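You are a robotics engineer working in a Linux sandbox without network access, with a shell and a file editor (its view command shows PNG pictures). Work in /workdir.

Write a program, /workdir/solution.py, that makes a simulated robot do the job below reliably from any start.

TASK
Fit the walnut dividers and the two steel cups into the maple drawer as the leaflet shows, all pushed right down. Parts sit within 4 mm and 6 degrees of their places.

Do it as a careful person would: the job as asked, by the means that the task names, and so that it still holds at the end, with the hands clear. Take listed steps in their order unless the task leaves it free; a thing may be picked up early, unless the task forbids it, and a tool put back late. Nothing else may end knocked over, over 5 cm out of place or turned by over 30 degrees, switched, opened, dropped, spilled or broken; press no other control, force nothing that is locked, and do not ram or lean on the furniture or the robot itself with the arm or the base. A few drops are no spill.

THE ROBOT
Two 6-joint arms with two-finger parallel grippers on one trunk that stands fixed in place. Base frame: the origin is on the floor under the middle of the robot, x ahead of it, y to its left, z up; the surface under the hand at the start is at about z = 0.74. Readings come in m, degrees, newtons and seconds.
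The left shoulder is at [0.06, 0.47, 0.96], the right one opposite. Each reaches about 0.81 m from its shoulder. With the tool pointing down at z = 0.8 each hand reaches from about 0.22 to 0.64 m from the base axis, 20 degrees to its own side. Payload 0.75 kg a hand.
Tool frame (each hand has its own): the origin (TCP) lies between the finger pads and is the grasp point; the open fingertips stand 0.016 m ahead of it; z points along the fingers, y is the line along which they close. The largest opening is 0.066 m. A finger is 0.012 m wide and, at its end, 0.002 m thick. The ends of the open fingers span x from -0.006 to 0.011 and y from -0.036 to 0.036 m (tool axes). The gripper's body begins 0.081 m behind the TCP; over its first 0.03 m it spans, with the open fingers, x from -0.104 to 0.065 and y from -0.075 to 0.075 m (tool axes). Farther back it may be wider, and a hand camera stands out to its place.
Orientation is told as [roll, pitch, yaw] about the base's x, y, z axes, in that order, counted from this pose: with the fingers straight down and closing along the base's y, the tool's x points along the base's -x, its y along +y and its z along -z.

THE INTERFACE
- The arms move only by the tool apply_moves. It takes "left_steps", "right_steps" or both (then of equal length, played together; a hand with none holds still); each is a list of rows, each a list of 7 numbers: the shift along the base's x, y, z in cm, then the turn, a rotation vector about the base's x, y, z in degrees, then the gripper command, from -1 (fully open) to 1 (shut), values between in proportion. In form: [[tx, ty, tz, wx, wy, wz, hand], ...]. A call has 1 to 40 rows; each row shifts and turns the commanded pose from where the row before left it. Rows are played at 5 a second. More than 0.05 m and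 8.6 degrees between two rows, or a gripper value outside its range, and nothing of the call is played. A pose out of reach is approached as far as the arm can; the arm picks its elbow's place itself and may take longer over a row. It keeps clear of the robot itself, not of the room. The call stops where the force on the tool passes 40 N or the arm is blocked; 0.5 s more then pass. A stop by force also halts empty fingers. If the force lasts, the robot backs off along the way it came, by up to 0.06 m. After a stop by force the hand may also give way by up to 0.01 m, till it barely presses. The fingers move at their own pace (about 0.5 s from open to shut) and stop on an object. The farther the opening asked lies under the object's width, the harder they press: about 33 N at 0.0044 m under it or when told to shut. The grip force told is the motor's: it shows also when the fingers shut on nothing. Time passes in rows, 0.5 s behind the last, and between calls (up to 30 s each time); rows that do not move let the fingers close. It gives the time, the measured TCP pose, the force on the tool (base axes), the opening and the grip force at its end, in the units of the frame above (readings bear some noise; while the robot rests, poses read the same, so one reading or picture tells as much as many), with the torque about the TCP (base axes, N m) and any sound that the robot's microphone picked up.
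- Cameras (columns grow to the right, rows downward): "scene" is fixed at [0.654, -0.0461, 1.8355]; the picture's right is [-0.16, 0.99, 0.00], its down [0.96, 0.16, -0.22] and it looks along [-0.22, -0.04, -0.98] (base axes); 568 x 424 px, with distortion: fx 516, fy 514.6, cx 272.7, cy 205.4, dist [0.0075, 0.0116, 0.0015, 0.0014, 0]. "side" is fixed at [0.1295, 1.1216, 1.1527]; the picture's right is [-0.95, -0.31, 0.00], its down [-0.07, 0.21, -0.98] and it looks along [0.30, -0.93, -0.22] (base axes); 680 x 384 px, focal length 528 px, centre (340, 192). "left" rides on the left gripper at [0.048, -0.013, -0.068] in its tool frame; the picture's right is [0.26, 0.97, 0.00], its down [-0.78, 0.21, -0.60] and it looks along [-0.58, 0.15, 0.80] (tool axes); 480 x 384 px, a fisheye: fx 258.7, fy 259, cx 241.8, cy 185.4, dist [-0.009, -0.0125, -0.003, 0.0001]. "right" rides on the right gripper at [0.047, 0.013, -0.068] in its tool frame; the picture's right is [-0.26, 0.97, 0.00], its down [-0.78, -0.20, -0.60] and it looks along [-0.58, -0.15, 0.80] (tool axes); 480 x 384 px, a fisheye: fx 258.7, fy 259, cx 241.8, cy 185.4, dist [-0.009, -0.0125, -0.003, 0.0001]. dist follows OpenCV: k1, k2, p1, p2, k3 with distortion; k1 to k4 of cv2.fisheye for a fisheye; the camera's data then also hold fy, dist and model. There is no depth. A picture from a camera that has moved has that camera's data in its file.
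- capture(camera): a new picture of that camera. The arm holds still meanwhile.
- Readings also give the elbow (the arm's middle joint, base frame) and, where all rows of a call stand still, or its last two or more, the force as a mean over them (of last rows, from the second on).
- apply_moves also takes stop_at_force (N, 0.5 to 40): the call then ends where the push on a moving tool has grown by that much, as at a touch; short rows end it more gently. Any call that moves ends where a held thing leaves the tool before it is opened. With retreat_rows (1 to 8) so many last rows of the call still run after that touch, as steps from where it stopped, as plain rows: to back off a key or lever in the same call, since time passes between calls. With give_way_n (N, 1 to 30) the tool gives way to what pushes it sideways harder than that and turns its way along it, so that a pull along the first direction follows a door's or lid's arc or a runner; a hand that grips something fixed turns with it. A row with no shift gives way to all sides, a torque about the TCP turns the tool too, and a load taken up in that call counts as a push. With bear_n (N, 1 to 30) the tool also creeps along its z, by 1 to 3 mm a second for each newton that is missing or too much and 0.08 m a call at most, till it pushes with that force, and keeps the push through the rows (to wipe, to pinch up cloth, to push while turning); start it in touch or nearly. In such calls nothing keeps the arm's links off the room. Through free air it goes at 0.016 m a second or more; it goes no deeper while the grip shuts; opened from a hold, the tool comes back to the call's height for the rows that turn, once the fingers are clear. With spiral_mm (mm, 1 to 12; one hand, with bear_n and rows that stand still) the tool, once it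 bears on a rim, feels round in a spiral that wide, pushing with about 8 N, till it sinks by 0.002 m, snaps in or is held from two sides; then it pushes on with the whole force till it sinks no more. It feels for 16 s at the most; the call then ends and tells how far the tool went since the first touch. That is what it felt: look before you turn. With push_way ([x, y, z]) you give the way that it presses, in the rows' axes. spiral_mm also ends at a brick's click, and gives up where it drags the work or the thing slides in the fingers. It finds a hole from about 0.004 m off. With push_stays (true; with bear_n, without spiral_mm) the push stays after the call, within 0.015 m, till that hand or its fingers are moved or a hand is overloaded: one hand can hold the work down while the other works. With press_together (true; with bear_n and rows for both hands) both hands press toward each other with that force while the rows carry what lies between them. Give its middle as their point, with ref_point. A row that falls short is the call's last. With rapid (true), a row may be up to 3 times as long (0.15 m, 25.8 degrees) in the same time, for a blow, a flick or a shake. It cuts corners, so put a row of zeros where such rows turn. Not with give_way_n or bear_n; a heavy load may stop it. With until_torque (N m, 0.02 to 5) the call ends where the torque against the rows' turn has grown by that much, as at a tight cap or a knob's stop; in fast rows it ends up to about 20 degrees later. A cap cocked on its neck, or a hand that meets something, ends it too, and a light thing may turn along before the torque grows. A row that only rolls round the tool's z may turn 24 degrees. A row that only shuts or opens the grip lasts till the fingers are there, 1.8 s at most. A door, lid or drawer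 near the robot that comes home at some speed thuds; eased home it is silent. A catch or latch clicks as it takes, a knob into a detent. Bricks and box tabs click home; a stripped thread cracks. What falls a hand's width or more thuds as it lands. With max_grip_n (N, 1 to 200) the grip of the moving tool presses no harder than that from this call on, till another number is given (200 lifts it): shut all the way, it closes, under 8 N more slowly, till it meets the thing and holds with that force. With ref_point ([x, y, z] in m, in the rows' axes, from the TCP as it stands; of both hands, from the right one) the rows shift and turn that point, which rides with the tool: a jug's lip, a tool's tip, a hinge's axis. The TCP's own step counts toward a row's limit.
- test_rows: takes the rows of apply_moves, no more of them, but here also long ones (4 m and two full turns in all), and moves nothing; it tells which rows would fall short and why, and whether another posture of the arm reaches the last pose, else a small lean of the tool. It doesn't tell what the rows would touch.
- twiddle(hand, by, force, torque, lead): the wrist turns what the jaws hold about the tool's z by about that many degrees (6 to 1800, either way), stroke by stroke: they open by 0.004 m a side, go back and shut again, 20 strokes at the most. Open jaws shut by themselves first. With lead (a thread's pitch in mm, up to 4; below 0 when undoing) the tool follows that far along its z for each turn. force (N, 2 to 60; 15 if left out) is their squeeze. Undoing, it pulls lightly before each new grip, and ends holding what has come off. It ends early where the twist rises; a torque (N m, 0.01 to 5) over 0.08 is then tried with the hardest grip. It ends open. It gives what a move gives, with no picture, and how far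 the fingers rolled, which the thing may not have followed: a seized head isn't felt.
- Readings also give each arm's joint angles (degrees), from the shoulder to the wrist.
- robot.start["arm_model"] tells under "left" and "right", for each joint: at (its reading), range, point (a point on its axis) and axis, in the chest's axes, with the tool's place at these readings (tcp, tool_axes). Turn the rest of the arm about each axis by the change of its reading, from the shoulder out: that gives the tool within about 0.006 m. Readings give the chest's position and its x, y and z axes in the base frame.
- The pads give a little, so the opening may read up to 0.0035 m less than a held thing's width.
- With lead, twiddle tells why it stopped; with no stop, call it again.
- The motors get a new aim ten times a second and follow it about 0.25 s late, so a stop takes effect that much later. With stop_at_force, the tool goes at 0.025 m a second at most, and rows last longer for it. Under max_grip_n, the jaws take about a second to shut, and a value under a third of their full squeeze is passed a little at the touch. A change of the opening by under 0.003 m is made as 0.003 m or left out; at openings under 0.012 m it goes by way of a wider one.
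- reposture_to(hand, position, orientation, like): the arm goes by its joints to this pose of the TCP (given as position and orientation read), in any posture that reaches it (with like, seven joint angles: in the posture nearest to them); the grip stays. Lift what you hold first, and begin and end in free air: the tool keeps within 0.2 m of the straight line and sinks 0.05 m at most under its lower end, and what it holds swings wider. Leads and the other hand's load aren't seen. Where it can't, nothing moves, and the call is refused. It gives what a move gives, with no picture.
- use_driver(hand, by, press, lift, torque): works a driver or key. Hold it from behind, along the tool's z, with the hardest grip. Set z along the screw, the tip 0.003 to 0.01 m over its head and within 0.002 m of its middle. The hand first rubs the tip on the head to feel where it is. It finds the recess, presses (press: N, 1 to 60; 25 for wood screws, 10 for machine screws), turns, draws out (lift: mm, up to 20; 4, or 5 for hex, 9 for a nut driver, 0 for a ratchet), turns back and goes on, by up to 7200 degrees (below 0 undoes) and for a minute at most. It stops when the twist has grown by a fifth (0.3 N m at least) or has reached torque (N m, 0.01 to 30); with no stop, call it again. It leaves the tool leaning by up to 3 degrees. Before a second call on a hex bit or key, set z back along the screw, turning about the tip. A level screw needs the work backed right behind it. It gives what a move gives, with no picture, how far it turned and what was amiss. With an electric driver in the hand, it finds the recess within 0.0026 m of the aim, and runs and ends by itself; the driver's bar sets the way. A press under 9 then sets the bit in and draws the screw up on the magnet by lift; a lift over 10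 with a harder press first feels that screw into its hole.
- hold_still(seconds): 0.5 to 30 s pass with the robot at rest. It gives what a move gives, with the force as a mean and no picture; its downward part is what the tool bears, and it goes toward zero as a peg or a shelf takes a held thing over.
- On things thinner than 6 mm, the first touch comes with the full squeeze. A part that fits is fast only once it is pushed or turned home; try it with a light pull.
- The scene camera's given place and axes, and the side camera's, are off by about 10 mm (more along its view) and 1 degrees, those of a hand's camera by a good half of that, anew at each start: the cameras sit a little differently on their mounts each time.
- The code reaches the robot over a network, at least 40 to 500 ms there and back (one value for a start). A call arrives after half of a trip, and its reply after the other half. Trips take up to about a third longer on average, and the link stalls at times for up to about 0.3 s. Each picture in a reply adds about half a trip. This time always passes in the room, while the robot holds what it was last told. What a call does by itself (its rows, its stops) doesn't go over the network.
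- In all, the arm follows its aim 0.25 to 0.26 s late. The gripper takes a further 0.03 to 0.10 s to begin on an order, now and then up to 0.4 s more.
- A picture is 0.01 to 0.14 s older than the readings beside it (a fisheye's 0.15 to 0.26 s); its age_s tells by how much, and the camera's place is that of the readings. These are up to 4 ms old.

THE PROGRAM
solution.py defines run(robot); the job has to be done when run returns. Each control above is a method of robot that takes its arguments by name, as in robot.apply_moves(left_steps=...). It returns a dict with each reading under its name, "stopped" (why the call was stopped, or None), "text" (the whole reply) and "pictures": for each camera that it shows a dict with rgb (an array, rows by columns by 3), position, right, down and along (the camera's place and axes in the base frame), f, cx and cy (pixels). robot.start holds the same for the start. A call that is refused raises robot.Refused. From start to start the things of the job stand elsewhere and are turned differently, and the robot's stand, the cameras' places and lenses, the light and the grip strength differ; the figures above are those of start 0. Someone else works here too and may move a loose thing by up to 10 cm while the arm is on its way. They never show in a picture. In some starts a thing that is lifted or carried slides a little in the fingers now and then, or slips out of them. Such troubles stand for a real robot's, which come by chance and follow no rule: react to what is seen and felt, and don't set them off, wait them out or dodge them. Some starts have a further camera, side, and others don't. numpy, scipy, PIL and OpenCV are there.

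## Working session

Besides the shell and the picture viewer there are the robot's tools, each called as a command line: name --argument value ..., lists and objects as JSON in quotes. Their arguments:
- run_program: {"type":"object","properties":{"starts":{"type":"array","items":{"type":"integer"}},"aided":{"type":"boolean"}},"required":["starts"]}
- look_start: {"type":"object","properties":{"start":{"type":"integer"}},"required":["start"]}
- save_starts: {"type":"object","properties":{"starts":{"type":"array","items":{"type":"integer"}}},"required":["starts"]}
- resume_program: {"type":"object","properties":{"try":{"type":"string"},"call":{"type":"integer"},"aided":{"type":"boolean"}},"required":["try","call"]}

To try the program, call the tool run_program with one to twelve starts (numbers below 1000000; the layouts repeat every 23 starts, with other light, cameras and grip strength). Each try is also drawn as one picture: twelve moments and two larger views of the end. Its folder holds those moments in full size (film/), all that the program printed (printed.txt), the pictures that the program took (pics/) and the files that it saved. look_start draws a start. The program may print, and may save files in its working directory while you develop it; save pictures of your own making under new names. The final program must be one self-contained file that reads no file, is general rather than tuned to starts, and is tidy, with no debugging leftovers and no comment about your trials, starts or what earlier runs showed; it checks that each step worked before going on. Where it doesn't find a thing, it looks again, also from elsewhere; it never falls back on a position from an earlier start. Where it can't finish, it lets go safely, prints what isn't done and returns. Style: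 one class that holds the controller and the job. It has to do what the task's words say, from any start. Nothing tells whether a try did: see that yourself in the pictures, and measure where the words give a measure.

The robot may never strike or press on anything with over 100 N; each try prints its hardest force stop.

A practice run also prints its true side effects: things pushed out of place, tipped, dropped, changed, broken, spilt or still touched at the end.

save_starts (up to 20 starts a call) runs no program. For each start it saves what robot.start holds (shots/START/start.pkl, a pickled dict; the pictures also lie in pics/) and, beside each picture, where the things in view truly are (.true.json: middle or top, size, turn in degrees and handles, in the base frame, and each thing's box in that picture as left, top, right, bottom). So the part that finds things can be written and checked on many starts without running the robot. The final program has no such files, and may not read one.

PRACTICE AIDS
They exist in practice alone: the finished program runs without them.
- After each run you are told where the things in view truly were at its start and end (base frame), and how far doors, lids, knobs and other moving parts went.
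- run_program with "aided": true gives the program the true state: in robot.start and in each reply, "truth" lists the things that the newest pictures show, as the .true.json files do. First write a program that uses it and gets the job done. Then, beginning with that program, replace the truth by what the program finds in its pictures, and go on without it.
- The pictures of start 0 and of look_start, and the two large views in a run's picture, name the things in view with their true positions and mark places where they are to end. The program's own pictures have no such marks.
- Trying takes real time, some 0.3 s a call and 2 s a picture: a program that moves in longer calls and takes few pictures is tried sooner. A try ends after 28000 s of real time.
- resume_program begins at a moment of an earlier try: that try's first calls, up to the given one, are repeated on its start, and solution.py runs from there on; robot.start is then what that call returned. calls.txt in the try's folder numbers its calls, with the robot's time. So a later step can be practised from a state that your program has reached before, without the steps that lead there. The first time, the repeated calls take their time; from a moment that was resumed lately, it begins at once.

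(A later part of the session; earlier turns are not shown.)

View /workdir/tmp/ov.png

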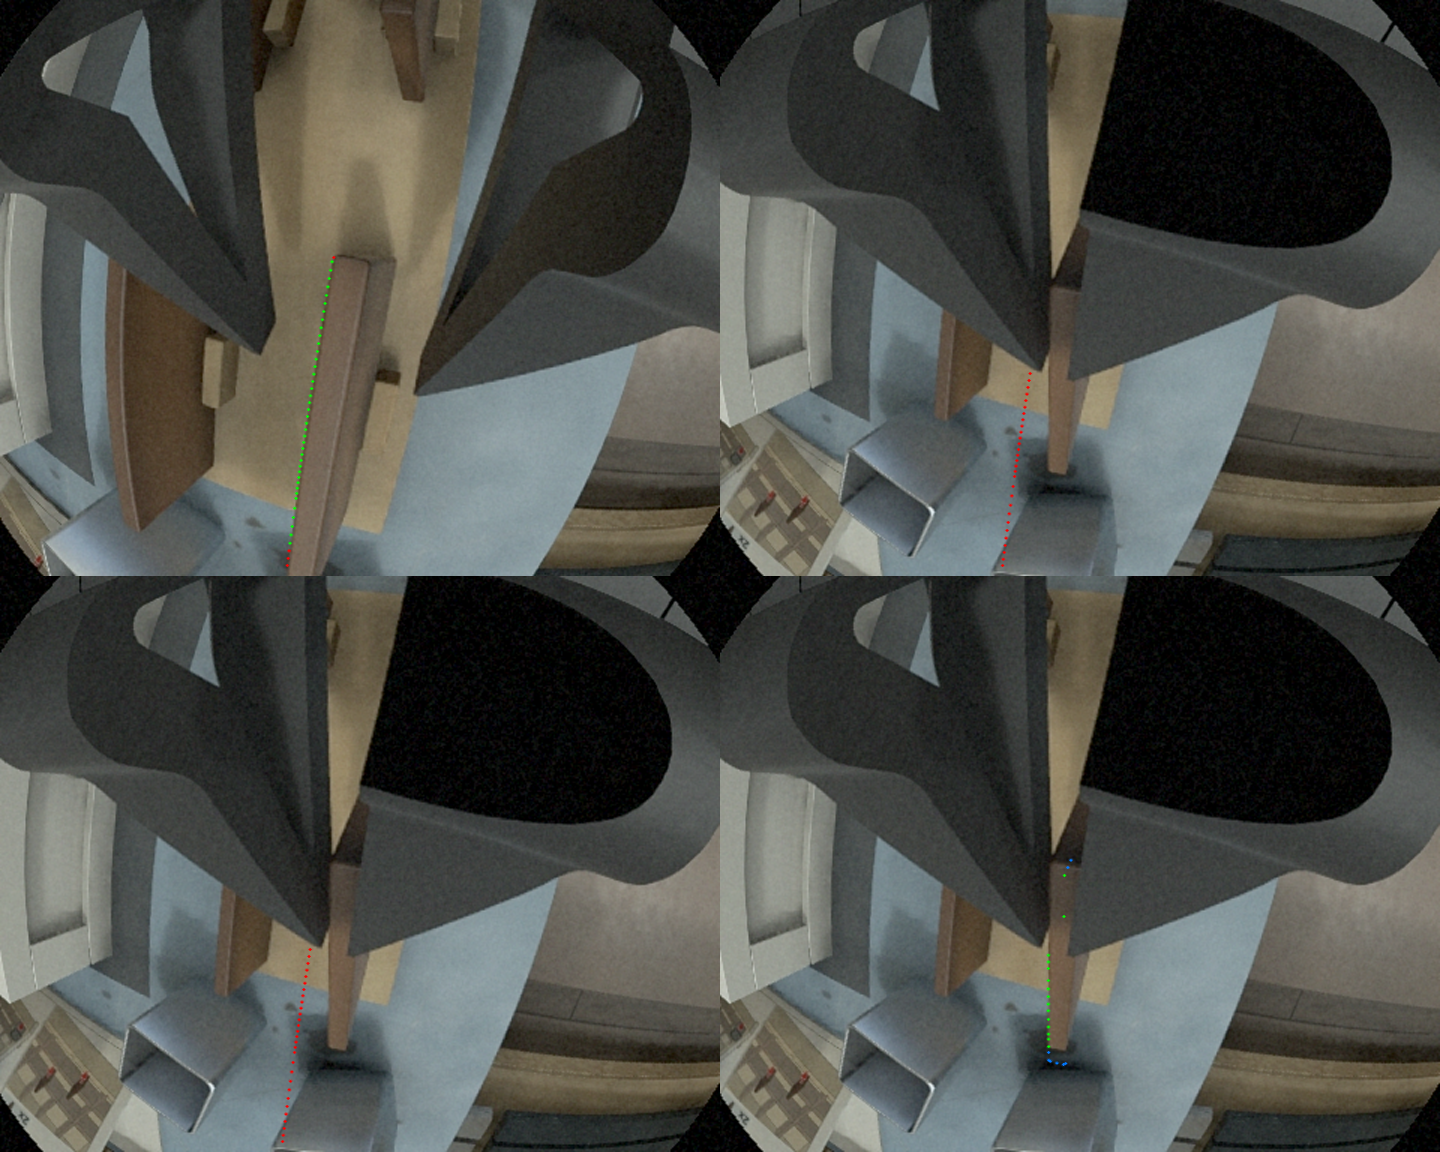

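```bash
cd /workdir && wc -l src/*.py && cat src/a_head.py src/b_model.py
```

```text
  261 src/a_head.py
   92 src/b_model.py
  260 src/c_eyes.py
   87 src/c_find.py
  133 src/d_move.py
  122 src/e_plan.py
  251 src/f_job.py
   75 src/z_dev.py
 1281 total
"""Fits the walnut dividers and the steel cups into the maple drawer, in the leaflet's order."""
from itertools import islice, permutations, product
from types import SimpleNamespace

import cv2
import numpy as np
from scipy.linalg import block_diag
from scipy.ndimage import gaussian_filter1d
from scipy.spatial.transform import Rotation

MM = 1e-3
DEG = np.pi / 180
TABLE = 0.74
AIR, MAPLE, WALNUT, PAINT, STEEL, MIRROR = range(6)

# The drawer in mm: u runs from its front to its back, v across it, both from the middle of its inside.
HALF_U, HALF_V, WALL, RIM, FLOOR, GROOVE = 151.5, 111.5, 13.7, 74.5, 9.0, 4.0
LONG_V, CROSS_U, SHORT_U = (-49.4, 18.8), 91.6, 30.0
PART_SIZES = {"long": (308, 12, 50), "cross": (228, 7, 50), "medium": (92, 7, 50),
              "short": (61, 7, 50), "cup": (54, 54, 72)}
SHEET = 1.2
NAMES = {"long": "long divider", "cross": "notched cross divider", "medium": "medium divider", "short": "short divider",
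         "cup": "steel cup", "drawer": "drawer", "leaflet": "leaflet",
         "long rest": "rest of the long dividers", "short rest": "rest of the short dividers"}
WEIGHTS = {"long": 1.2, "cross": 0.5, "medium": 0.2, "short": 0.15, "cup": 1.0}
# The leaflet's steps: kind, u, v, turn in degrees, and the heights over its seat at which the part meets an edge.
PLACES = [("long", 0, LONG_V[0], 0, [65.5]), ("long", 0, LONG_V[1], 0, [65.5]),
          ("cross", CROSS_U, 0, 90, [65.5, 50, 24]), ("cross", -CROSS_U, 0, 90, [65.5, 50, 24]),
          ("medium", SHORT_U, 68.6, 90, [65.5, 50]), ("medium", -SHORT_U, 68.6, 90, [65.5, 50]),
          ("short", SHORT_U, -15.3, 90, [50]), ("short", -SHORT_U, -83.9, 90, [65.5, 50]),
          ("cup", 123.3, -83.4, 0, [65.5, 50]), ("cup", -123.3, -83.4, 0, [65.5, 50])]
# The rests: half length and half width, and the dividers that stand on each.
RESTS = {"long rest": ((105, 100), [("long", 0, 79.7), ("long", 0, 26.8), ("cross", 0, -26.0), ("cross", 0, -78.8)]),
         "short rest": ((110, 45), [("medium", 55, 27.5), ("medium", 55, -27.5), ("short", -70, 27.5), ("short", -70, -27.5)])}

CELL = 3 * MM
CHART = np.stack(np.meshgrid(np.arange(0.12, 0.96, CELL), np.arange(-0.69, 0.69, CELL), [TABLE], indexing="ij"), -1)[:, :, 0]

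JOINT_AXES = np.eye(3)[[2, 1, 1, 2, 1, 2]]
JOINT_RANGE = np.array([[-100, -60, 16, -120, 15, -168], [100, 76, 155, 120, 120, 168]]) * DEG
FRICTION = np.array([0.08, 0.78, 0.3, 0.1, 0.17, 0.2]) * DEG
FULL_GAP = 66 * MM
HOVER = 32 * MM
GRIP = np.dtype([("pose", float, (4, 4)), ("width", float), ("cost", float)])


class Failure(Exception):
    """The job cannot be finished."""


class Setback(Failure):
    """A step did not work, but the job may go on after a new look."""


class Record(SimpleNamespace):
    """Named values; two records are equal only if they are the same one."""
    __eq__, __ne__, __hash__ = object.__eq__, object.__ne__, object.__hash__


def frame(rotation=np.eye(3), position=(0, 0, 0)):
    pose = np.eye(4)
    pose[:3, :3], pose[:3, 3] = rotation, position
    return pose


def shift(x=0.0, y=0.0, z=0.0):
    return frame(position=(x, y, z))


def turn(x=0.0, y=0.0, z=0.0):
    return frame(cv2.Rodrigues(np.array([x, y, z], float))[0])


def inverse(pose):
    return np.linalg.inv(pose)


def apply(pose, points):
    return points @ pose[:3, :3].T + pose[:3, 3]


def motion(twist, pivot=np.zeros(3)):
    """The rigid motion that turns about pivot by twist[3:] and shifts it by twist[:3]."""
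    return shift(*(pivot + twist[:3])) @ turn(*twist[3:]) @ shift(*-pivot)


def twist_between(start, end):
    """Shift and rotation vector, in base axes, from one pose to another."""
    return np.r_[end[:3, 3] - start[:3, 3], Rotation.from_matrix(end[:3, :3] @ start[:3, :3].T).as_rotvec()]


def carry(pose, pivot):
    """Maps a twist in the axes of pose, about its origin, to base axes about pivot."""
    matrix = np.kron(np.eye(2), pose[:3, :3])
    matrix[:3, 3:] = np.cross(pose[:3, :3].T, pivot - pose[:3, 3]).T
    return matrix


def ramp(value, low, high):
    return np.clip((value - low) / (high - low), 0, 1)


def camera_pose(picture):
    axes = np.array([picture["right"], picture["down"], picture["along"]], float).T
    return frame(Rotation.from_matrix(axes).as_matrix(), picture["position"])


def project(picture, points):
    """Pixels of points that are given in the camera's axes."""
    x, y, z = np.moveaxis(points, -1, 0)
    k = picture.get("dist", np.zeros(5))
    if picture.get("model") == "fisheye":
        radius = np.hypot(x, y) + 1e-12
        angle = np.minimum(np.arctan2(radius, z), 1.5)
        gain = angle * np.polyval([*k[3::-1], 1], angle ** 2) / radius
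        a, b = x * gain, y * gain
    else:
        x, y = x / np.maximum(z, MM), y / np.maximum(z, MM)
        square = np.minimum(x * x + y * y, 2)
        gain = np.polyval([k[4], k[1], k[0], 1], square)
        a = x * gain + 2 * k[2] * x * y + k[3] * (square + 2 * x * x)
        b = y * gain + k[2] * (square + 2 * y * y) + 2 * k[3] * x * y
    return np.stack([picture["f"] * a + picture["cx"],
                     picture.get("fy", picture["f"]) * b + picture["cy"]], -1)


def bulk(blocks):
    """A shape that is only avoided, from boxes (x0, x1, y0, y1, z0, z1 in mm)."""
    return Record(boxes=np.array(blocks, float).reshape(-1, 3, 2).transpose(0, 2, 1) * MM)


def solid(blocks, cuts=()):
    """A shape that is also looked for: blocks minus cuts, with points along its outer edges."""
    boxes = np.array([*blocks, *cuts], float) * MM
    grid = [np.unique(boxes[:, 2 * a:2 * a + 2]) for a in range(3)]
    filled = np.zeros([len(g) + 1 for g in grid], bool)
    for i, box in enumerate(boxes):
        cells = [slice(*np.searchsorted(grid[a], box[2 * a:2 * a + 2]) + 1) for a in range(3)]
        filled[tuple(cells)] = i < len(blocks)
    points, ways, labels, ranks = [], [], [], []
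    for a in range(3):
        b, c = (a + 1) % 3, (a + 2) % 3
        cell = filled.transpose(a, b, c)
        code = cell[:, :-1, :-1] + 2 * cell[:, 1:, :-1] + 4 * cell[:, :-1, 1:] + 8 * cell[:, 1:, 1:]
        for j, k in np.ndindex(code.shape[1:]):
            changes = np.flatnonzero(np.diff(code[:, j, k]))
            for first, last in zip(changes, changes[1:]):
                if code[first + 1, j, k] in (1, 2, 4, 8):
                    count = max(1, round((grid[a][last] - grid[a][first]) / (1.5 * MM)))
                    line = np.zeros((count, 3))
                    line[:, a] = np.linspace(grid[a][first], grid[a][last], 2 * count + 1)[1::2]
                    line[:, b], line[:, c] = grid[b][j], grid[c][k]
                    points.append(line)
                    ways.append(np.tile(np.eye(3)[a], (count, 1)))
                    labels.append(np.full(count, len(labels)))
                    ranks.append(np.arange(count) - count // 2)
    cover, left = [], filled.copy()
    while left.any():
        low = np.argwhere(left)[0]
        high = low + 1
        for a in (2, 0, 1):
            while filled[tuple(map(slice, low, high + np.eye(3, dtype=int)[a]))].all():
                high[a] += 1
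        left[tuple(map(slice, low, high))] = False
        cover.append([[grid[a][corner[a] - 1] for a in range(3)] for corner in (low, high)])
    return Record(boxes=np.array(cover), points=np.vstack(points), ways=np.vstack(ways),
                  labels=np.concatenate(labels), ranks=np.concatenate(ranks))


def block(x, y, z):
    return (-x / 2, x / 2, -y / 2, y / 2, -z / 2, z / 2)


def make_shapes():
    u, v = HALF_U + WALL, HALF_V + WALL
    cuts = {
        "drawer": [(-HALF_U, HALF_U, -HALF_V, HALF_V, FLOOR, RIM),
                   *[(-HALF_U - GROOVE, HALF_U + GROOVE, at - 6.7, at + 6.7, FLOOR, RIM) for at in LONG_V],
                   *[(at - 4.3, at + 4.3, -HALF_V - GROOVE, HALF_V + GROOVE, FLOOR, RIM)
                     for at in (-CROSS_U, -SHORT_U, SHORT_U, CROSS_U)]],
        "long": [*[(at - 4.2, at + 4.2, -6, 6, -0.5, 25) for at in (-CROSS_U, CROSS_U)],
                 *[(at - 4.2, at + 4.2, y, y + 3, -25, 25) for at in (-SHORT_U, SHORT_U) for y in (-6, 3)]],
        "cross": [(at - 6.9, at + 6.9, -3.5, 3.5, -25, 1) for at in LONG_V],
        "cup": [(-25.8, 25.8, -25.8, 25.8, -34.8, 36)]}
    shapes = {kind: solid([block(*size)], cuts.get(kind, ())) for kind, size in PART_SIZES.items()}
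    shapes["drawer"] = solid([(-u, u, -v, v, 0, RIM), (-u - 18.8, -u, -137, 137, 0, 100)], cuts["drawer"])
    shapes["leaflet"] = bulk([(-97 + 18.5 * i, 97, -210, 210, 0, 26.5 * (i + 1)) for i in range(10)])
    shapes["table"] = bulk([(-500, 1500, -1200, 1200, -100, 0), (-500, 150, -1200, 1200, 0, 130)])
    shapes["forearm"] = bulk([(-35, 35, -40, 40, -40, 300)])
    shapes.update({kind: bulk([(-x, x, -y, y, 0, 19)]) for kind, ((x, y), _) in RESTS.items()})
    return shapes


def hand_shape(gap, fingers=True, sweep=0):
    """The gripper with its cameras in tool axes, and the room that it takes to draw back by sweep mm."""
    slices = [(-4, 8, 3, 11, 16), (-6, 10, 5, 6, 11), (-9, 11, 8, -1, 6), (-12, 12, 11, -9, -1),
              (-16, 14, 15, -18, -9), (-20, 17, 20, -30, -18), (-25, 22, 25, -42, -30), (-27, 31, 28, -81, -42)]
    half = gap / 2 / MM
    blades = [(x0, x1, *sorted([side * half, side * (half + y)]), z0, z1)
              for x0, x1, y, z0, z1 in slices for side in (-1, 1)]
    body = [(-27, 27, -75, 75, -108, -81), (40, 66, -27, 27, -92, -62), (-110, -30, -22, 22, -148, -97), (-35, 35, -35, 35, -225, -108)]
    return bulk(np.subtract(blades * fingers + body, (0, 0, 0, 0, sweep, 0)))


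def openings(width):
    """The openings with which to approach a grip of some width and to let it go."""
    return min(width + 28 * MM, FULL_GAP), width + 7 * MM


def distance(shape, poses, other, other_pose):
    """A lower bound on the gap between shape, at each of poses, and another shape."""
    relative = inverse(other_pose) @ np.reshape(poses, (-1, 4, 4))
    own = relative[:, :3, :3].transpose(0, 2, 1)
    crossed = np.cross(own[:, :, None], np.eye(3)).reshape(-1, 9, 3) + [1e-9, 0, 0]
    axes = np.concatenate([own, np.broadcast_to(np.eye(3), own.shape),
                           crossed / np.linalg.norm(crossed, axis=2, keepdims=True)], 1)
    turned = axes @ relative[:, :3, :3]
    middles = turned @ shape.boxes.mean(1).T + axes @ relative[:, :3, 3:]
    halves = np.abs(turned) @ np.diff(shape.boxes, axis=1)[:, 0].T / 2
    gaps = np.full(len(relative), np.inf)
    for low, high in other.boxes:
        apart = np.abs(middles - (axes @ (low + high) / 2)[..., None]) - halves - (np.abs(axes) @ (high - low) / 2)[..., None]
        gaps = np.minimum(gaps, apart.max(1).min(1))
    return gaps


def forward(arm, angles):
    """The tool's pose, how it moves with each joint, and the forearm's pose."""
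    pose, joints = shift(*arm.shoulder), []
    for axis, angle, link in zip(JOINT_AXES, angles, arm.links):
        pose = pose @ turn(*axis * angle)
        joints.append(pose)
        pose = pose @ shift(z=link)
    axes = np.array([joint[:3, :3] @ axis for joint, axis in zip(joints, JOINT_AXES)])
    levers = pose[:3, 3] - np.array(joints)[:, :3, 3]
    return pose, np.c_[np.cross(axes, levers), axes].T, joints[2]


def backward(arm, poses):
    """Joint angles for tool poses; the elbow is straight for those out of reach."""
    upper, fore, hand = arm.links[[1, 2, 4]]
    x, y, z = np.moveaxis(poses[..., :3, 3] - hand * poses[..., :3, 2] - arm.shoulder, -1, 0)
    waist = np.arctan2(y, x)
    elbow = np.arccos(np.clip((x * x + y * y + z * z - upper ** 2 - fore ** 2) / (2 * upper * fore), -1, 1))
    lift = np.arctan2(np.hypot(x, y), z) - np.arctan2(fore * np.sin(elbow), upper + fore * np.cos(elbow))
    forearm = Rotation.from_euler("ZY", np.stack([waist, lift + elbow], -1).reshape(-1, 2)).as_matrix()
    wrist = forearm.reshape(*waist.shape, 3, 3).swapaxes(-1, -2) @ poses[..., :3, :3]
    return np.stack([waist, lift, elbow, np.arctan2(wrist[..., 1, 2], wrist[..., 0, 2]),
                     np.arccos(np.clip(wrist[..., 2, 2], -1, 1)), np.arctan2(wrist[..., 2, 1], -wrist[..., 2, 0])], -1)


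def strain(arm, poses):
    """A cost that grows as poses near the arm's limits, and is infinite beyond them."""
    angles = backward(arm, poses)
    spare = np.minimum(angles - JOINT_RANGE[0], JOINT_RANGE[1] - angles).min(-1) / DEG
    return np.where(spare > 0, 2 * ramp(spare, 18, 0) ** 2, np.inf)



MEETINGS = np.array([shift(x, y, TABLE + z) @ turn(y=-tip * DEG) @ turn(z=yaw * DEG) for x, y, z, tip, yaw in
                     product((0.36, 0.42), (-0.06, 0, 0.06), (0.17, 0.22), (0, 25), range(0, 360, 20))])

class DrawerFitter:
    """Keeps one estimate of the arms, cameras and things, corrects it by every picture, and does the job."""

    def __init__(self, robot):
        self.robot = robot
        self.shapes = make_shapes()
        self.nodes, self.doubt = [], np.zeros((0, 0))
        self.arms = [self.add_arm(name, side) for name, side in (("left", 1), ("right", -1))]
        self.scene = self.add("camera", None, camera_pose(robot.start["pictures"]["scene"]), 8, 0.8,
                              name="scene", gain=None)
        self.add("table", None, shift(z=TABLE), 0, 0)
        self.drawer, self.parts, self.things, self.table_top = None, [], [], None
        self.last_scores = []
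        self.places = [Record(kind=kind, part=None, mouth=gates[0] * MM, gates=np.array(gates) * MM,
                              local=shift(u * MM, v * MM, (FLOOR + PART_SIZES[kind][2] / 2) * MM) @ turn(z=yaw * DEG))
                       for kind, u, v, yaw, gates in PLACES]

    # The estimate: a tree of poses with one covariance, six numbers for each node.

    def add(self, kind, parent, local, shifts, turns, **more):
        first = len(self.doubt)
        node = Record(slot=slice(first, first + 6), kind=kind, shape=self.shapes.get(kind), **more)
        self.nodes.append(node)
        self.doubt = block_diag(self.doubt, np.zeros((6, 6)))
        self.settle(node, parent, local, shifts, turns)
        return node

    def add_arm(self, name, side):
        start = self.robot.start
        model = start["arm_model"][name]
        shoulder, elbow, wrist, tool = *np.array(model["point"])[[1, 3, 5]], np.array(model["tcp"])
        upper, fore, hand = np.linalg.norm([elbow - shoulder, wrist - elbow, tool - wrist], axis=1)
        arm = Record(shoulder=shoulder + start["chest position"], links=np.array([0, upper, fore, 0, hand, 0]))
        reading = self.reading(start, name)
        angles = backward(arm, reading)
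        arm = self.add("hand", None, reading, 0, 0, name=name, side=side, **vars(arm), angles=angles, aim=angles,
                       errors=np.zeros(6), bias=np.zeros(6), slack=np.zeros(6), gap=start[name + "_finger_gap"], grip=-1.0,
                       held=None, width=0.0, intended=None)
        self.doubt[arm.slot, arm.slot] += np.diag(np.array([1.5, 1.5, 2, 2, 2, 2]) * DEG) ** 2
        mount = inverse(reading) @ camera_pose(start["pictures"][name])
        arm.camera = self.add("camera", arm, mount, 0.5, 0, name=name, gain=None)
        swing = np.linalg.inv(carry(mount, np.zeros(3)))[:, 3:] * 0.6 * DEG
        self.doubt[arm.camera.slot, arm.camera.slot] += swing @ swing.T
        return arm

    @staticmethod
    def reading(reply, name):
        rotation = Rotation.from_euler("xyz", reply[name + "_orientation"], degrees=True).as_matrix()
        return frame(rotation @ np.diag([-1.0, 1, -1]), reply[name + "_position"])

    def settle(self, node, parent, local, shifts, turns):
        """Starts a node's estimate afresh, with deviations in mm and degrees along its own axes."""
        node.parent, node.local = parent, local
        self.doubt[node.slot], self.doubt[:, node.slot] = 0, 0
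        self.unsettle(node, shifts, turns)
        self.refresh()

    def unsettle(self, node, shifts, turns):
        self.doubt[node.slot, node.slot] += np.diag(np.r_[np.ones(3) * shifts * MM, np.ones(3) * turns * DEG] ** 2 + 1e-14)

    def refresh(self):
        for node in self.nodes:
            if node.kind == "hand":
                node.local, node.levers, node.forearm = forward(node, node.angles + node.errors)
                node.shape = hand_shape(node.gap)
        for node in self.nodes:
            node.pose, parent = node.local, node.parent
            while parent:
                node.pose, parent = parent.local @ node.pose, parent.parent

    def levers(self, node, pivot):
        """How a node moves about pivot with each number of the estimate."""
        matrix = np.zeros((6, len(self.doubt)))
        while node:
            matrix[:, node.slot] = (carry(shift(*node.pose[:3, 3]), pivot) @ node.levers if node.kind == "hand"
                                    else carry(node.pose, pivot))
            node = node.parent
        return matrix

    def nudge(self, step):
        for node in self.nodes:
            if node.kind == "hand":
                node.errors = node.errors + step[node.slot]
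            else:
                node.local = node.local @ motion(step[node.slot])
        self.refresh()

    def family(self, node):
        """The visible things that move as one with a node."""
        return [node] * (node.kind not in RESTS) + [part for part in self.parts if part.parent is node]
```

```bash
cd /workdir && cat src/c_eyes.py
```

```text
    # Seeing: the things' modelled edges are fitted to the edges in a picture.

    def shoot(self, camera, picture=None):
        """Takes a picture and scales its colours so that lit maple has a green of 1."""
        picture = picture or self.robot.capture(camera=camera.name)["pictures"][camera.name]
        image = cv2.GaussianBlur(picture["rgb"].astype(np.float32), (0, 0), 0.7)
        colours = image[::3, ::3].reshape(-1, 3)
        red, yellow = -np.diff(np.log(colours + 3)).T
        maple = (red > 0.05) & (red < 0.36) & (yellow > 0.25) & (yellow < 0.66) & (yellow > 1.25 * red) & (colours[:, 1] > 70)
        if camera.gain is None or maple.mean() > 0.15:
            camera.gain = np.full(3, 140.0)
            if maple.sum() > 200:
                maple &= yellow > np.percentile(yellow[maple], 80) - 0.14
                green = np.percentile(colours[maple, 1], 85)
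                maple &= colours[:, 1] > 0.75 * green
                camera.gain = green * np.exp([np.median(red[maple]) - 0.18, 0, 0.38 - np.median(yellow[maple])])
        if camera.parent:
            clear = self.finger_mask(picture, camera.local, camera.parent.gap)
            self.doubt[camera.parent.slot, camera.parent.slot] += np.eye(6) * (0.03 * DEG) ** 2
        else:
            clear = np.pad(np.ones(np.subtract(image.shape[:2], 8), bool), 4)
        return Record(camera=camera, picture=picture, clear=clear, gap=camera.parent and camera.parent.gap,
                      image=image / camera.gain.astype(np.float32))

    @staticmethod
    def finger_mask(picture, mount, gap):
        """Which pixels of a hand camera are free of its fingers and of the lens's rim."""
        clear = np.zeros(picture["rgb"].shape[:2], np.uint8)
        cv2.circle(clear, (round(picture["cx"]), round(picture["cy"])), round(1.02 * picture["f"]), 1, -1)
        blade = [(6.5, 1.1, 16), (6.5, 0, 16), (-2.4, 0, 14.4), (17, 23, -36), (17, 6, -36), (-26, 6, -45), (-26, 23, -45)]
        knuckle = [(18 + 11 * np.cos(a), y, -50 + 11 * np.sin(a)) for a in np.arange(12) * np.pi / 6 for y in (6, 26)]
        root = [(x, y, z) for x in (-27, 14) for y in (6, 25) for z in (-45, -85)]
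        for hull in map(np.array, (blade, knuckle, root)):
            dense = (hull[:, None, None] + (hull - hull[:, None])[:, :, None] * np.linspace(0, 1, 5)[:, None]).reshape(-1, 3)
            for side in (-1, 1):
                pixels = project(picture, apply(inverse(mount), (dense * MM + [0, gap / 2, 0]) * [1, side, 1]))
                cv2.fillConvexPoly(clear, cv2.convexHull(np.round(pixels).astype(np.int32)), 0)
        return cv2.erode(clear, np.ones((9, 9), np.uint8), borderValue=0) > 0

    def calibrate(self, camera, shots):
        """Shifts a hand camera's estimate until the fingers' modelled outlines lie on those in its pictures."""
        lines = np.array([[[8.18, 4.81, 11.88], [13.93, 15.75, -15.21]], [[-4.34, 0.69, 9.61], [-15.13, 3.58, -21.25]]]) * MM
        for reach, deviation in ((40, 5 * MM), (8, 1.5 * MM), (4, 0.5 * MM)):
            offsets, back, slopes, strengths = np.arange(-reach - 4, reach + 4.01, 0.5), inverse(camera.local), [], []
            for shot, side in product(shots, (1, -1)):
                ends = (lines + [0, shot.gap / 2, 0]) * [1, side, 1]
                way = np.repeat(ends[:, 1] - ends[:, 0], 16, 0)
                points = np.repeat(ends[:, 0], 16, 0) + way * np.tile(np.linspace(0, 1, 16), 2)[:, None]
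                pixels, ahead, inside, *moved = (project(shot.picture, apply(back, each)) for each in (
                    points, points + 0.01 * way, ends.mean((0, 1)), *(points - 1e-5 * np.eye(3)[:, None])))
                normal = (ahead - pixels)[:, ::-1] * [-1, 1]
                normal *= (np.sign((normal * (pixels - inside)).sum(1)) / np.linalg.norm(normal, axis=1))[:, None]
                slopes.append(((np.array(moved) - pixels) * normal).sum(2).T / 1e-5)
                colours = cv2.remap(shot.image, (pixels[:, None] + offsets[:, None] * normal[:, None]).astype(np.float32), None,
                                    cv2.INTER_LINEAR, borderMode=cv2.BORDER_REPLICATE)
                change = np.linalg.norm(np.gradient(colours, axis=1), axis=2)
                peak = (change > np.roll(change, 1, 1)) & (change >= np.roll(change, -1, 1)) & (np.abs(offsets) <= reach)
                dark = self.materials(colours)[AIR]
                strengths.append(peak * ramp(change, 0.01, 0.05) * np.roll(dark, 6, 1) * (1 - np.roll(dark, -6, 1)))
            camera.local = shift(*deviation * self.search(np.vstack(slopes) * deviation, offsets, np.vstack(strengths))) @ camera.local
        self.refresh()
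        for shot in shots:
            shot.clear = self.finger_mask(shot.picture, camera.local, shot.gap)

    @staticmethod
    def materials(colours):
        """How well colours suit each material; the first entry is for the dark robot."""
        logs = np.log(colours + 0.025)
        light, red, yellow = logs[..., 1], logs[..., 0] - logs[..., 1], logs[..., 1] - logs[..., 2]
        hue = red - 0.6 * yellow
        maple = ramp(yellow, 0.14, 0.27) * ramp(hue, 0.12, 0.03) * ramp(light, -1.9, -1.3)
        walnut = ramp(red, 0.15, 0.26) * ramp(hue, -0.07, 0.02) * ramp(light, -0.2, -0.55)
        paint = ramp(yellow, 0.36, 0.24) * ramp(light, -1.1, -0.7) * ramp(red, -0.09, -0.03)
        steel = ramp(yellow, 0.42, 0.28) * ramp(red, 0.3, 0.2)
        dark = ramp(light, -0.7, -1.0) * ramp(red + yellow, 0.5, 0.35)
        return np.stack([dark, maple, walnut, paint, steel])

    @staticmethod
    def finish(thing, hit, upward):
        """Material and rough brightness of points on a thing."""
        x, y, z = np.abs(hit.T) / MM
        if thing.kind == "drawer":
            paint = hit[:, 0] / MM < 0.01 - HALF_U - WALL
            beyond = np.maximum(x - HALF_U, y - HALF_V)
            groove = (z < RIM - 0.01) & (beyond > 0.01) & (beyond < WALL / 2)
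            shade = np.where(groove, 0.4, np.where(upward, np.where(z > 20, 1.0, 0.8), 0.62))
            return np.where(paint, PAINT, MAPLE), np.where(paint, np.where(upward, 1.4, 0.9), shade)
        if thing.kind == "cup":
            return STEEL, np.where(upward & (z > 30), 1.2, 0.4)
        if thing.kind == "hand":
            return AIR, 0
        groove = (y < 5.9) & (x < 150) & (thing.kind == "long")
        return WALNUT, np.where(upward & (z > 24), 0.38, np.where(groove, 0.15, 0.21))

    def surfaces(self, camera, targets):
        """For rays from a camera through targets: distance, material, shade and face number of the first hit."""
        nearest = np.full(len(targets), np.inf)
        material, shade, face = np.zeros(len(targets), int), np.zeros(len(targets)), np.zeros(len(targets))
        things = [self.drawer, *self.parts, *[arm for arm in self.arms if arm is not camera.parent]]
        for number, thing in enumerate(filter(None, things)):
            back = inverse(thing.pose)
            start = apply(back, camera.pose[:3, 3])
            way = apply(back, targets) - start
            slope = 1 / np.where(np.abs(way) < 1e-12, 1e-12, way).T[:, :, None]
            low, high = (thing.shape.boxes - start).transpose(1, 2, 0)[:, :, None]
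            enter = np.minimum(low * slope, high * slope)
            near = enter.max(0)
            near[(near > np.maximum(low * slope, high * slope).min(0)) | (near < 0)] = np.inf
            box = near.argmin(1)
            rays = np.flatnonzero(near[np.arange(len(box)), box] < nearest)
            nearest[rays] = near[rays, box[rays]]
            axis = enter[:, rays, box[rays]].argmax(0)
            hit = start + way[rays] * nearest[rays, None]
            face[rays] = 10 * number + 3 * axis + 1.5 + hit[np.arange(len(rays)), axis]
            material[rays], shade[rays] = self.finish(thing, hit, np.abs(thing.pose[2, axis]) > 0.7)
            grazing = np.abs(way[rays, axis]) < 0.17 * np.linalg.norm(way[rays], axis=1)
            material[rays[grazing & (material[rays] == WALNUT)]] = MIRROR
        return nearest, material, shade, face

    def outline(self, shot, bodies, spacing):
        """The edge points of bodies that the camera should see, and what should lie on either side of them."""
        points = np.vstack([apply(body.pose, body.shape.points) for body in bodies])
        ways = np.vstack([body.shape.ways @ body.pose[:3, :3].T for body in bodies])
        labels = np.concatenate([body.shape.labels + 1000 * i for i, body in enumerate(bodies)])
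        ranks = np.concatenate([body.shape.ranks for body in bodies])
        back, origin = inverse(shot.camera.pose), shot.camera.pose[:3, 3]
        pixels = project(shot.picture, apply(back, points))
        tangent = project(shot.picture, apply(back, points + 1.5 * MM * ways)) - pixels
        step = np.linalg.norm(tangent, axis=1) + 1e-9
        column, row = np.clip(np.round(pixels), 0, np.array(shot.clear.shape[::-1]) - 1).astype(int).T
        keep = shot.clear[row, column] & (step > 0.25) & (ranks % np.clip(np.round(spacing / step), 1, 50) == 0)
        keep[keep] = self.surfaces(shot.camera, points[keep])[0] > 0.998
        points, labels, pixels, tangent = points[keep], labels[keep], pixels[keep], tangent[keep] / step[keep, None]
        normal = tangent[:, ::-1] * [-1, 1]
        slope = np.stack([((project(shot.picture, apply(back, points + 1e-5 * e)) - pixels) * normal).sum(1)
                          for e in np.eye(3)], 1) / 1e-5
        probes = points + np.array([-2.6, -0.3, 0.3, 2.6])[:, None, None] * slope / (slope ** 2).sum(1)[:, None]
        _, material, shade, face = (v.reshape(4, -1) for v in self.surfaces(shot.camera, probes.reshape(-1, 3)))
        same = np.abs(np.diff(face, axis=0)) < 1e-5
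        real = ((material[0] != material[3]) | (np.abs(shade[0] - shade[3]) > 0.05)) & ~same[1]
        real &= (material != MIRROR).all(0)
        sweep, moves = np.c_[slope, np.cross(points - origin, slope)], np.zeros((len(points), len(self.doubt)))
        for i, body in enumerate(bodies):
            moves[labels // 1000 == i] = sweep[labels // 1000 == i] @ (self.levers(body, origin) - self.levers(shot.camera, origin))
        edges = dict(pixels=pixels, tangent=tangent, normal=normal, labels=labels, alone=same[0] & same[2],
                     scale=np.linalg.norm(slope, axis=1), moves=moves, material=material[::3].T, shade=shade[::3].T)
        return Record(**{name: values[real] for name, values in edges.items()})

    def candidates(self, shot, edges, reach):
        """Offsets across each edge point, the strength of fitting picture edges there, and whether the point is hidden."""
        offsets = np.arange(-reach - 3, reach + 3.01, 0.5)
        places = (edges.pixels[:, None, None] + offsets[:, None, None] * edges.normal[:, None, None]
                  + np.arange(-2, 3)[:, None] * edges.tangent[:, None, None]).astype(np.float32)
        places = places.reshape(len(places), -1, 2)
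        colours = cv2.remap(shot.image, places, None, cv2.INTER_LINEAR, borderMode=cv2.BORDER_REPLICATE)
        colours = colours.reshape(len(places), len(offsets), 5, 3).mean(2)
        clear = cv2.remap(shot.clear.astype(np.uint8), places[:, 2::5], None, cv2.INTER_NEAREST)
        level = gaussian_filter1d(colours.mean(2), 5, axis=1) + 0.12
        change = np.gradient(colours, 0.5, axis=1)
        bright = change.mean(2)
        tint = np.linalg.norm(change - bright[..., None] * colours / (colours.mean(2, keepdims=True) + 0.02), axis=2)
        sign = np.sign(edges.shade[:, 1] - edges.shade[:, 0])[:, None]
        unknown = np.isin(edges.material, (AIR, STEEL))
        mixed = edges.material[:, :1] != edges.material[:, 1:]
        response = np.hypot(np.where(unknown.any(1)[:, None], bright, np.maximum(sign * bright, 0)), mixed * tint)
        suits, rows, fitting = self.materials(colours), np.arange(len(places)), 1
        for side, roll in ((0, 5), (1, -5)):
            own, other = edges.material[:, side], edges.material[:, 1 - side]
            suit = np.where((own == AIR)[:, None], 1 - 0.7 * suits[other, rows] * (other != STEEL)[:, None], suits[own, rows])
            fitting = fitting * np.roll(0.1 + 0.9 * suit, roll, 1)
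        before, after = np.roll(response, 1, 1), np.roll(response, -1, 1)
        peak = (response > before) & (response >= after) & (np.abs(offsets) <= reach) & (clear > 0)
        peak &= response > 0.6 * np.maximum(np.roll(response, 4, 1), np.roll(response, -4, 1))
        contrast = (response / level / 0.03) ** 2
        exact = offsets + 0.25 * (before - after) / np.minimum(before - 2 * response + after, -1e-9)
        hidden = ((suits[0][:, len(offsets) // 2 + np.array([-5, 5])] > 0.5) & ~unknown).any(1)
        return offsets, peak * contrast / (1 + contrast) * fitting, np.where(peak, exact, 0), hidden

    @staticmethod
    def search(moves, offsets, strength):
        """The step, in standard deviations, that puts the most edge points on picture edges."""
        _, sizes, basis = np.linalg.svd(moves / np.sqrt(len(moves)), full_matrices=False)
        basis = basis[:np.clip((sizes > 0.4).sum(), 1, 7)]
        moves, size, rows = moves @ basis.T, len(basis), np.arange(len(moves))
        products = (moves[:, :, None] * moves[:, None]).reshape(len(moves), -1)
        tables = {}
        for blur in (5.0, 3.0, 1.8, 1.0):
            mass, pull = (gaussian_filter1d(values, 2 * blur, axis=1, mode="constant") * 5 * blur
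                          for values in (strength, strength * offsets))
            tables[blur] = mass, pull / (mass + 1e-9)

        def cells(guesses):
            return np.clip(np.round((guesses @ moves.T - offsets[0]) * 2), 0, len(offsets) - 1).astype(int)

        def best(guesses, blur, count):
            scores = np.minimum(tables[blur][0][rows, cells(guesses)], 1).sum(1) - 1.5 * (guesses ** 2).sum(1)
            return guesses[np.argsort(-scores)[:count]]

        def improve(guesses, blurs):
            for blur in blurs:
                index = cells(guesses)
                mass, pull = (table[rows, index] for table in tables[blur])
                weight = mass / (mass + 0.25) / (3 * blur) ** 2
                normal = (weight @ products).reshape(-1, size, size) + np.eye(size)
                guesses = np.linalg.solve(normal, ((weight * pull) @ moves)[..., None])[..., 0]
            return guesses

        random = np.random.default_rng(0)
        soft = np.linalg.cholesky(np.linalg.inv(moves.T @ moves / len(moves) / 16 + np.eye(size)))
        guesses = np.vstack([np.zeros(size), best(random.normal(size=(1500, size)), 3.0, 120)])
        guesses = np.vstack([improve(guesses[:40], (5.0, 5.0)), guesses])
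        for _ in range(3):
            leaders = best(improve(guesses, (3.0, 3.0, 1.8, 1.8, 1.8, 1.0, 1.0)), 1.0, 12)
            guesses = np.vstack([leaders, np.repeat(leaders, 9, 0) + random.normal(size=(108, size)) @ soft.T])
        return leaders[0] @ basis

    def fit(self, shot, bodies, least=0.55):
        """Corrects the estimate by the edges of bodies in a picture, if enough of them are there.

        Gives the share of their edges that was found for each body, or None where the fit is refused."""
        root, total = np.linalg.cholesky(self.doubt + 1e-14 * np.eye(len(self.doubt))), np.zeros(len(self.doubt))
        saved = [(node, dict(vars(node))) for node in self.nodes]
        unit, hit = np.eye(len(total)), None
        for stage in ("wide", "near", 2.5, 1.5, 1.5):
            edges = self.outline(shot, bodies, 7 if isinstance(stage, str) else 4.5)
            if len(edges.pixels) < 10:
                hit = None
                break
            moves = edges.moves @ root
            if isinstance(stage, str):
                scope = unit if stage == "wide" else np.linalg.cholesky(np.linalg.inv(unit + moves.T @ moves / len(moves) / 25))
                reach = int(np.clip(2.5 * np.percentile(np.linalg.norm(moves @ scope, axis=1), 80) + 2, 4, 45))
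                step = scope @ self.search(moves @ scope, *self.candidates(shot, edges, reach)[:2])
            else:
                _, strength, exact, hidden = self.candidates(shot, edges, 3)
                choice = (strength * np.exp(-0.5 * (exact / stage) ** 2)).argmax(1)
                found, offset = (values[np.arange(len(choice)), choice] for values in (strength, exact))
                _, edge, crowd = np.unique(edges.labels, return_inverse=True, return_counts=True)
                bevel = np.hypot(0.12, 0.15 * MM * edges.scale)
                trust = found ** 2 * np.where(edges.alone, 1, 0.15) / (0.45 ** 2 + crowd[edge] * bevel ** 2)
                step = np.zeros(len(total))
                for _ in range(4):
                    miss = offset - moves @ step
                    weighted = moves.T * trust / (1 + (miss / (0.35 + bevel) / stage) ** 2) ** 2
                    step = np.linalg.solve(weighted @ moves + unit, weighted @ offset - total)
                hit = (found > 0.25) & (np.abs(miss) < 0.8 + 1.5 * bevel)
            self.nudge(root @ step)
            total += step
        self.note(shot, bodies, locals())
        if hit is None or hit.sum() < max(least * (hit | ~hidden).sum(), 10):
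            for node, state in saved:
                vars(node).update(state)
            return None
        self.doubt = root @ np.linalg.solve(weighted @ moves + unit, root.T)
        counts = [np.bincount(edges.labels[chosen] // 1000, minlength=len(bodies)) for chosen in (hit, hit | ~hidden)]
        return np.where(counts[1] >= 10, counts[0] / np.maximum(counts[1], 1), np.nan)

    def note(self, shot, bodies, state):
        pass
```

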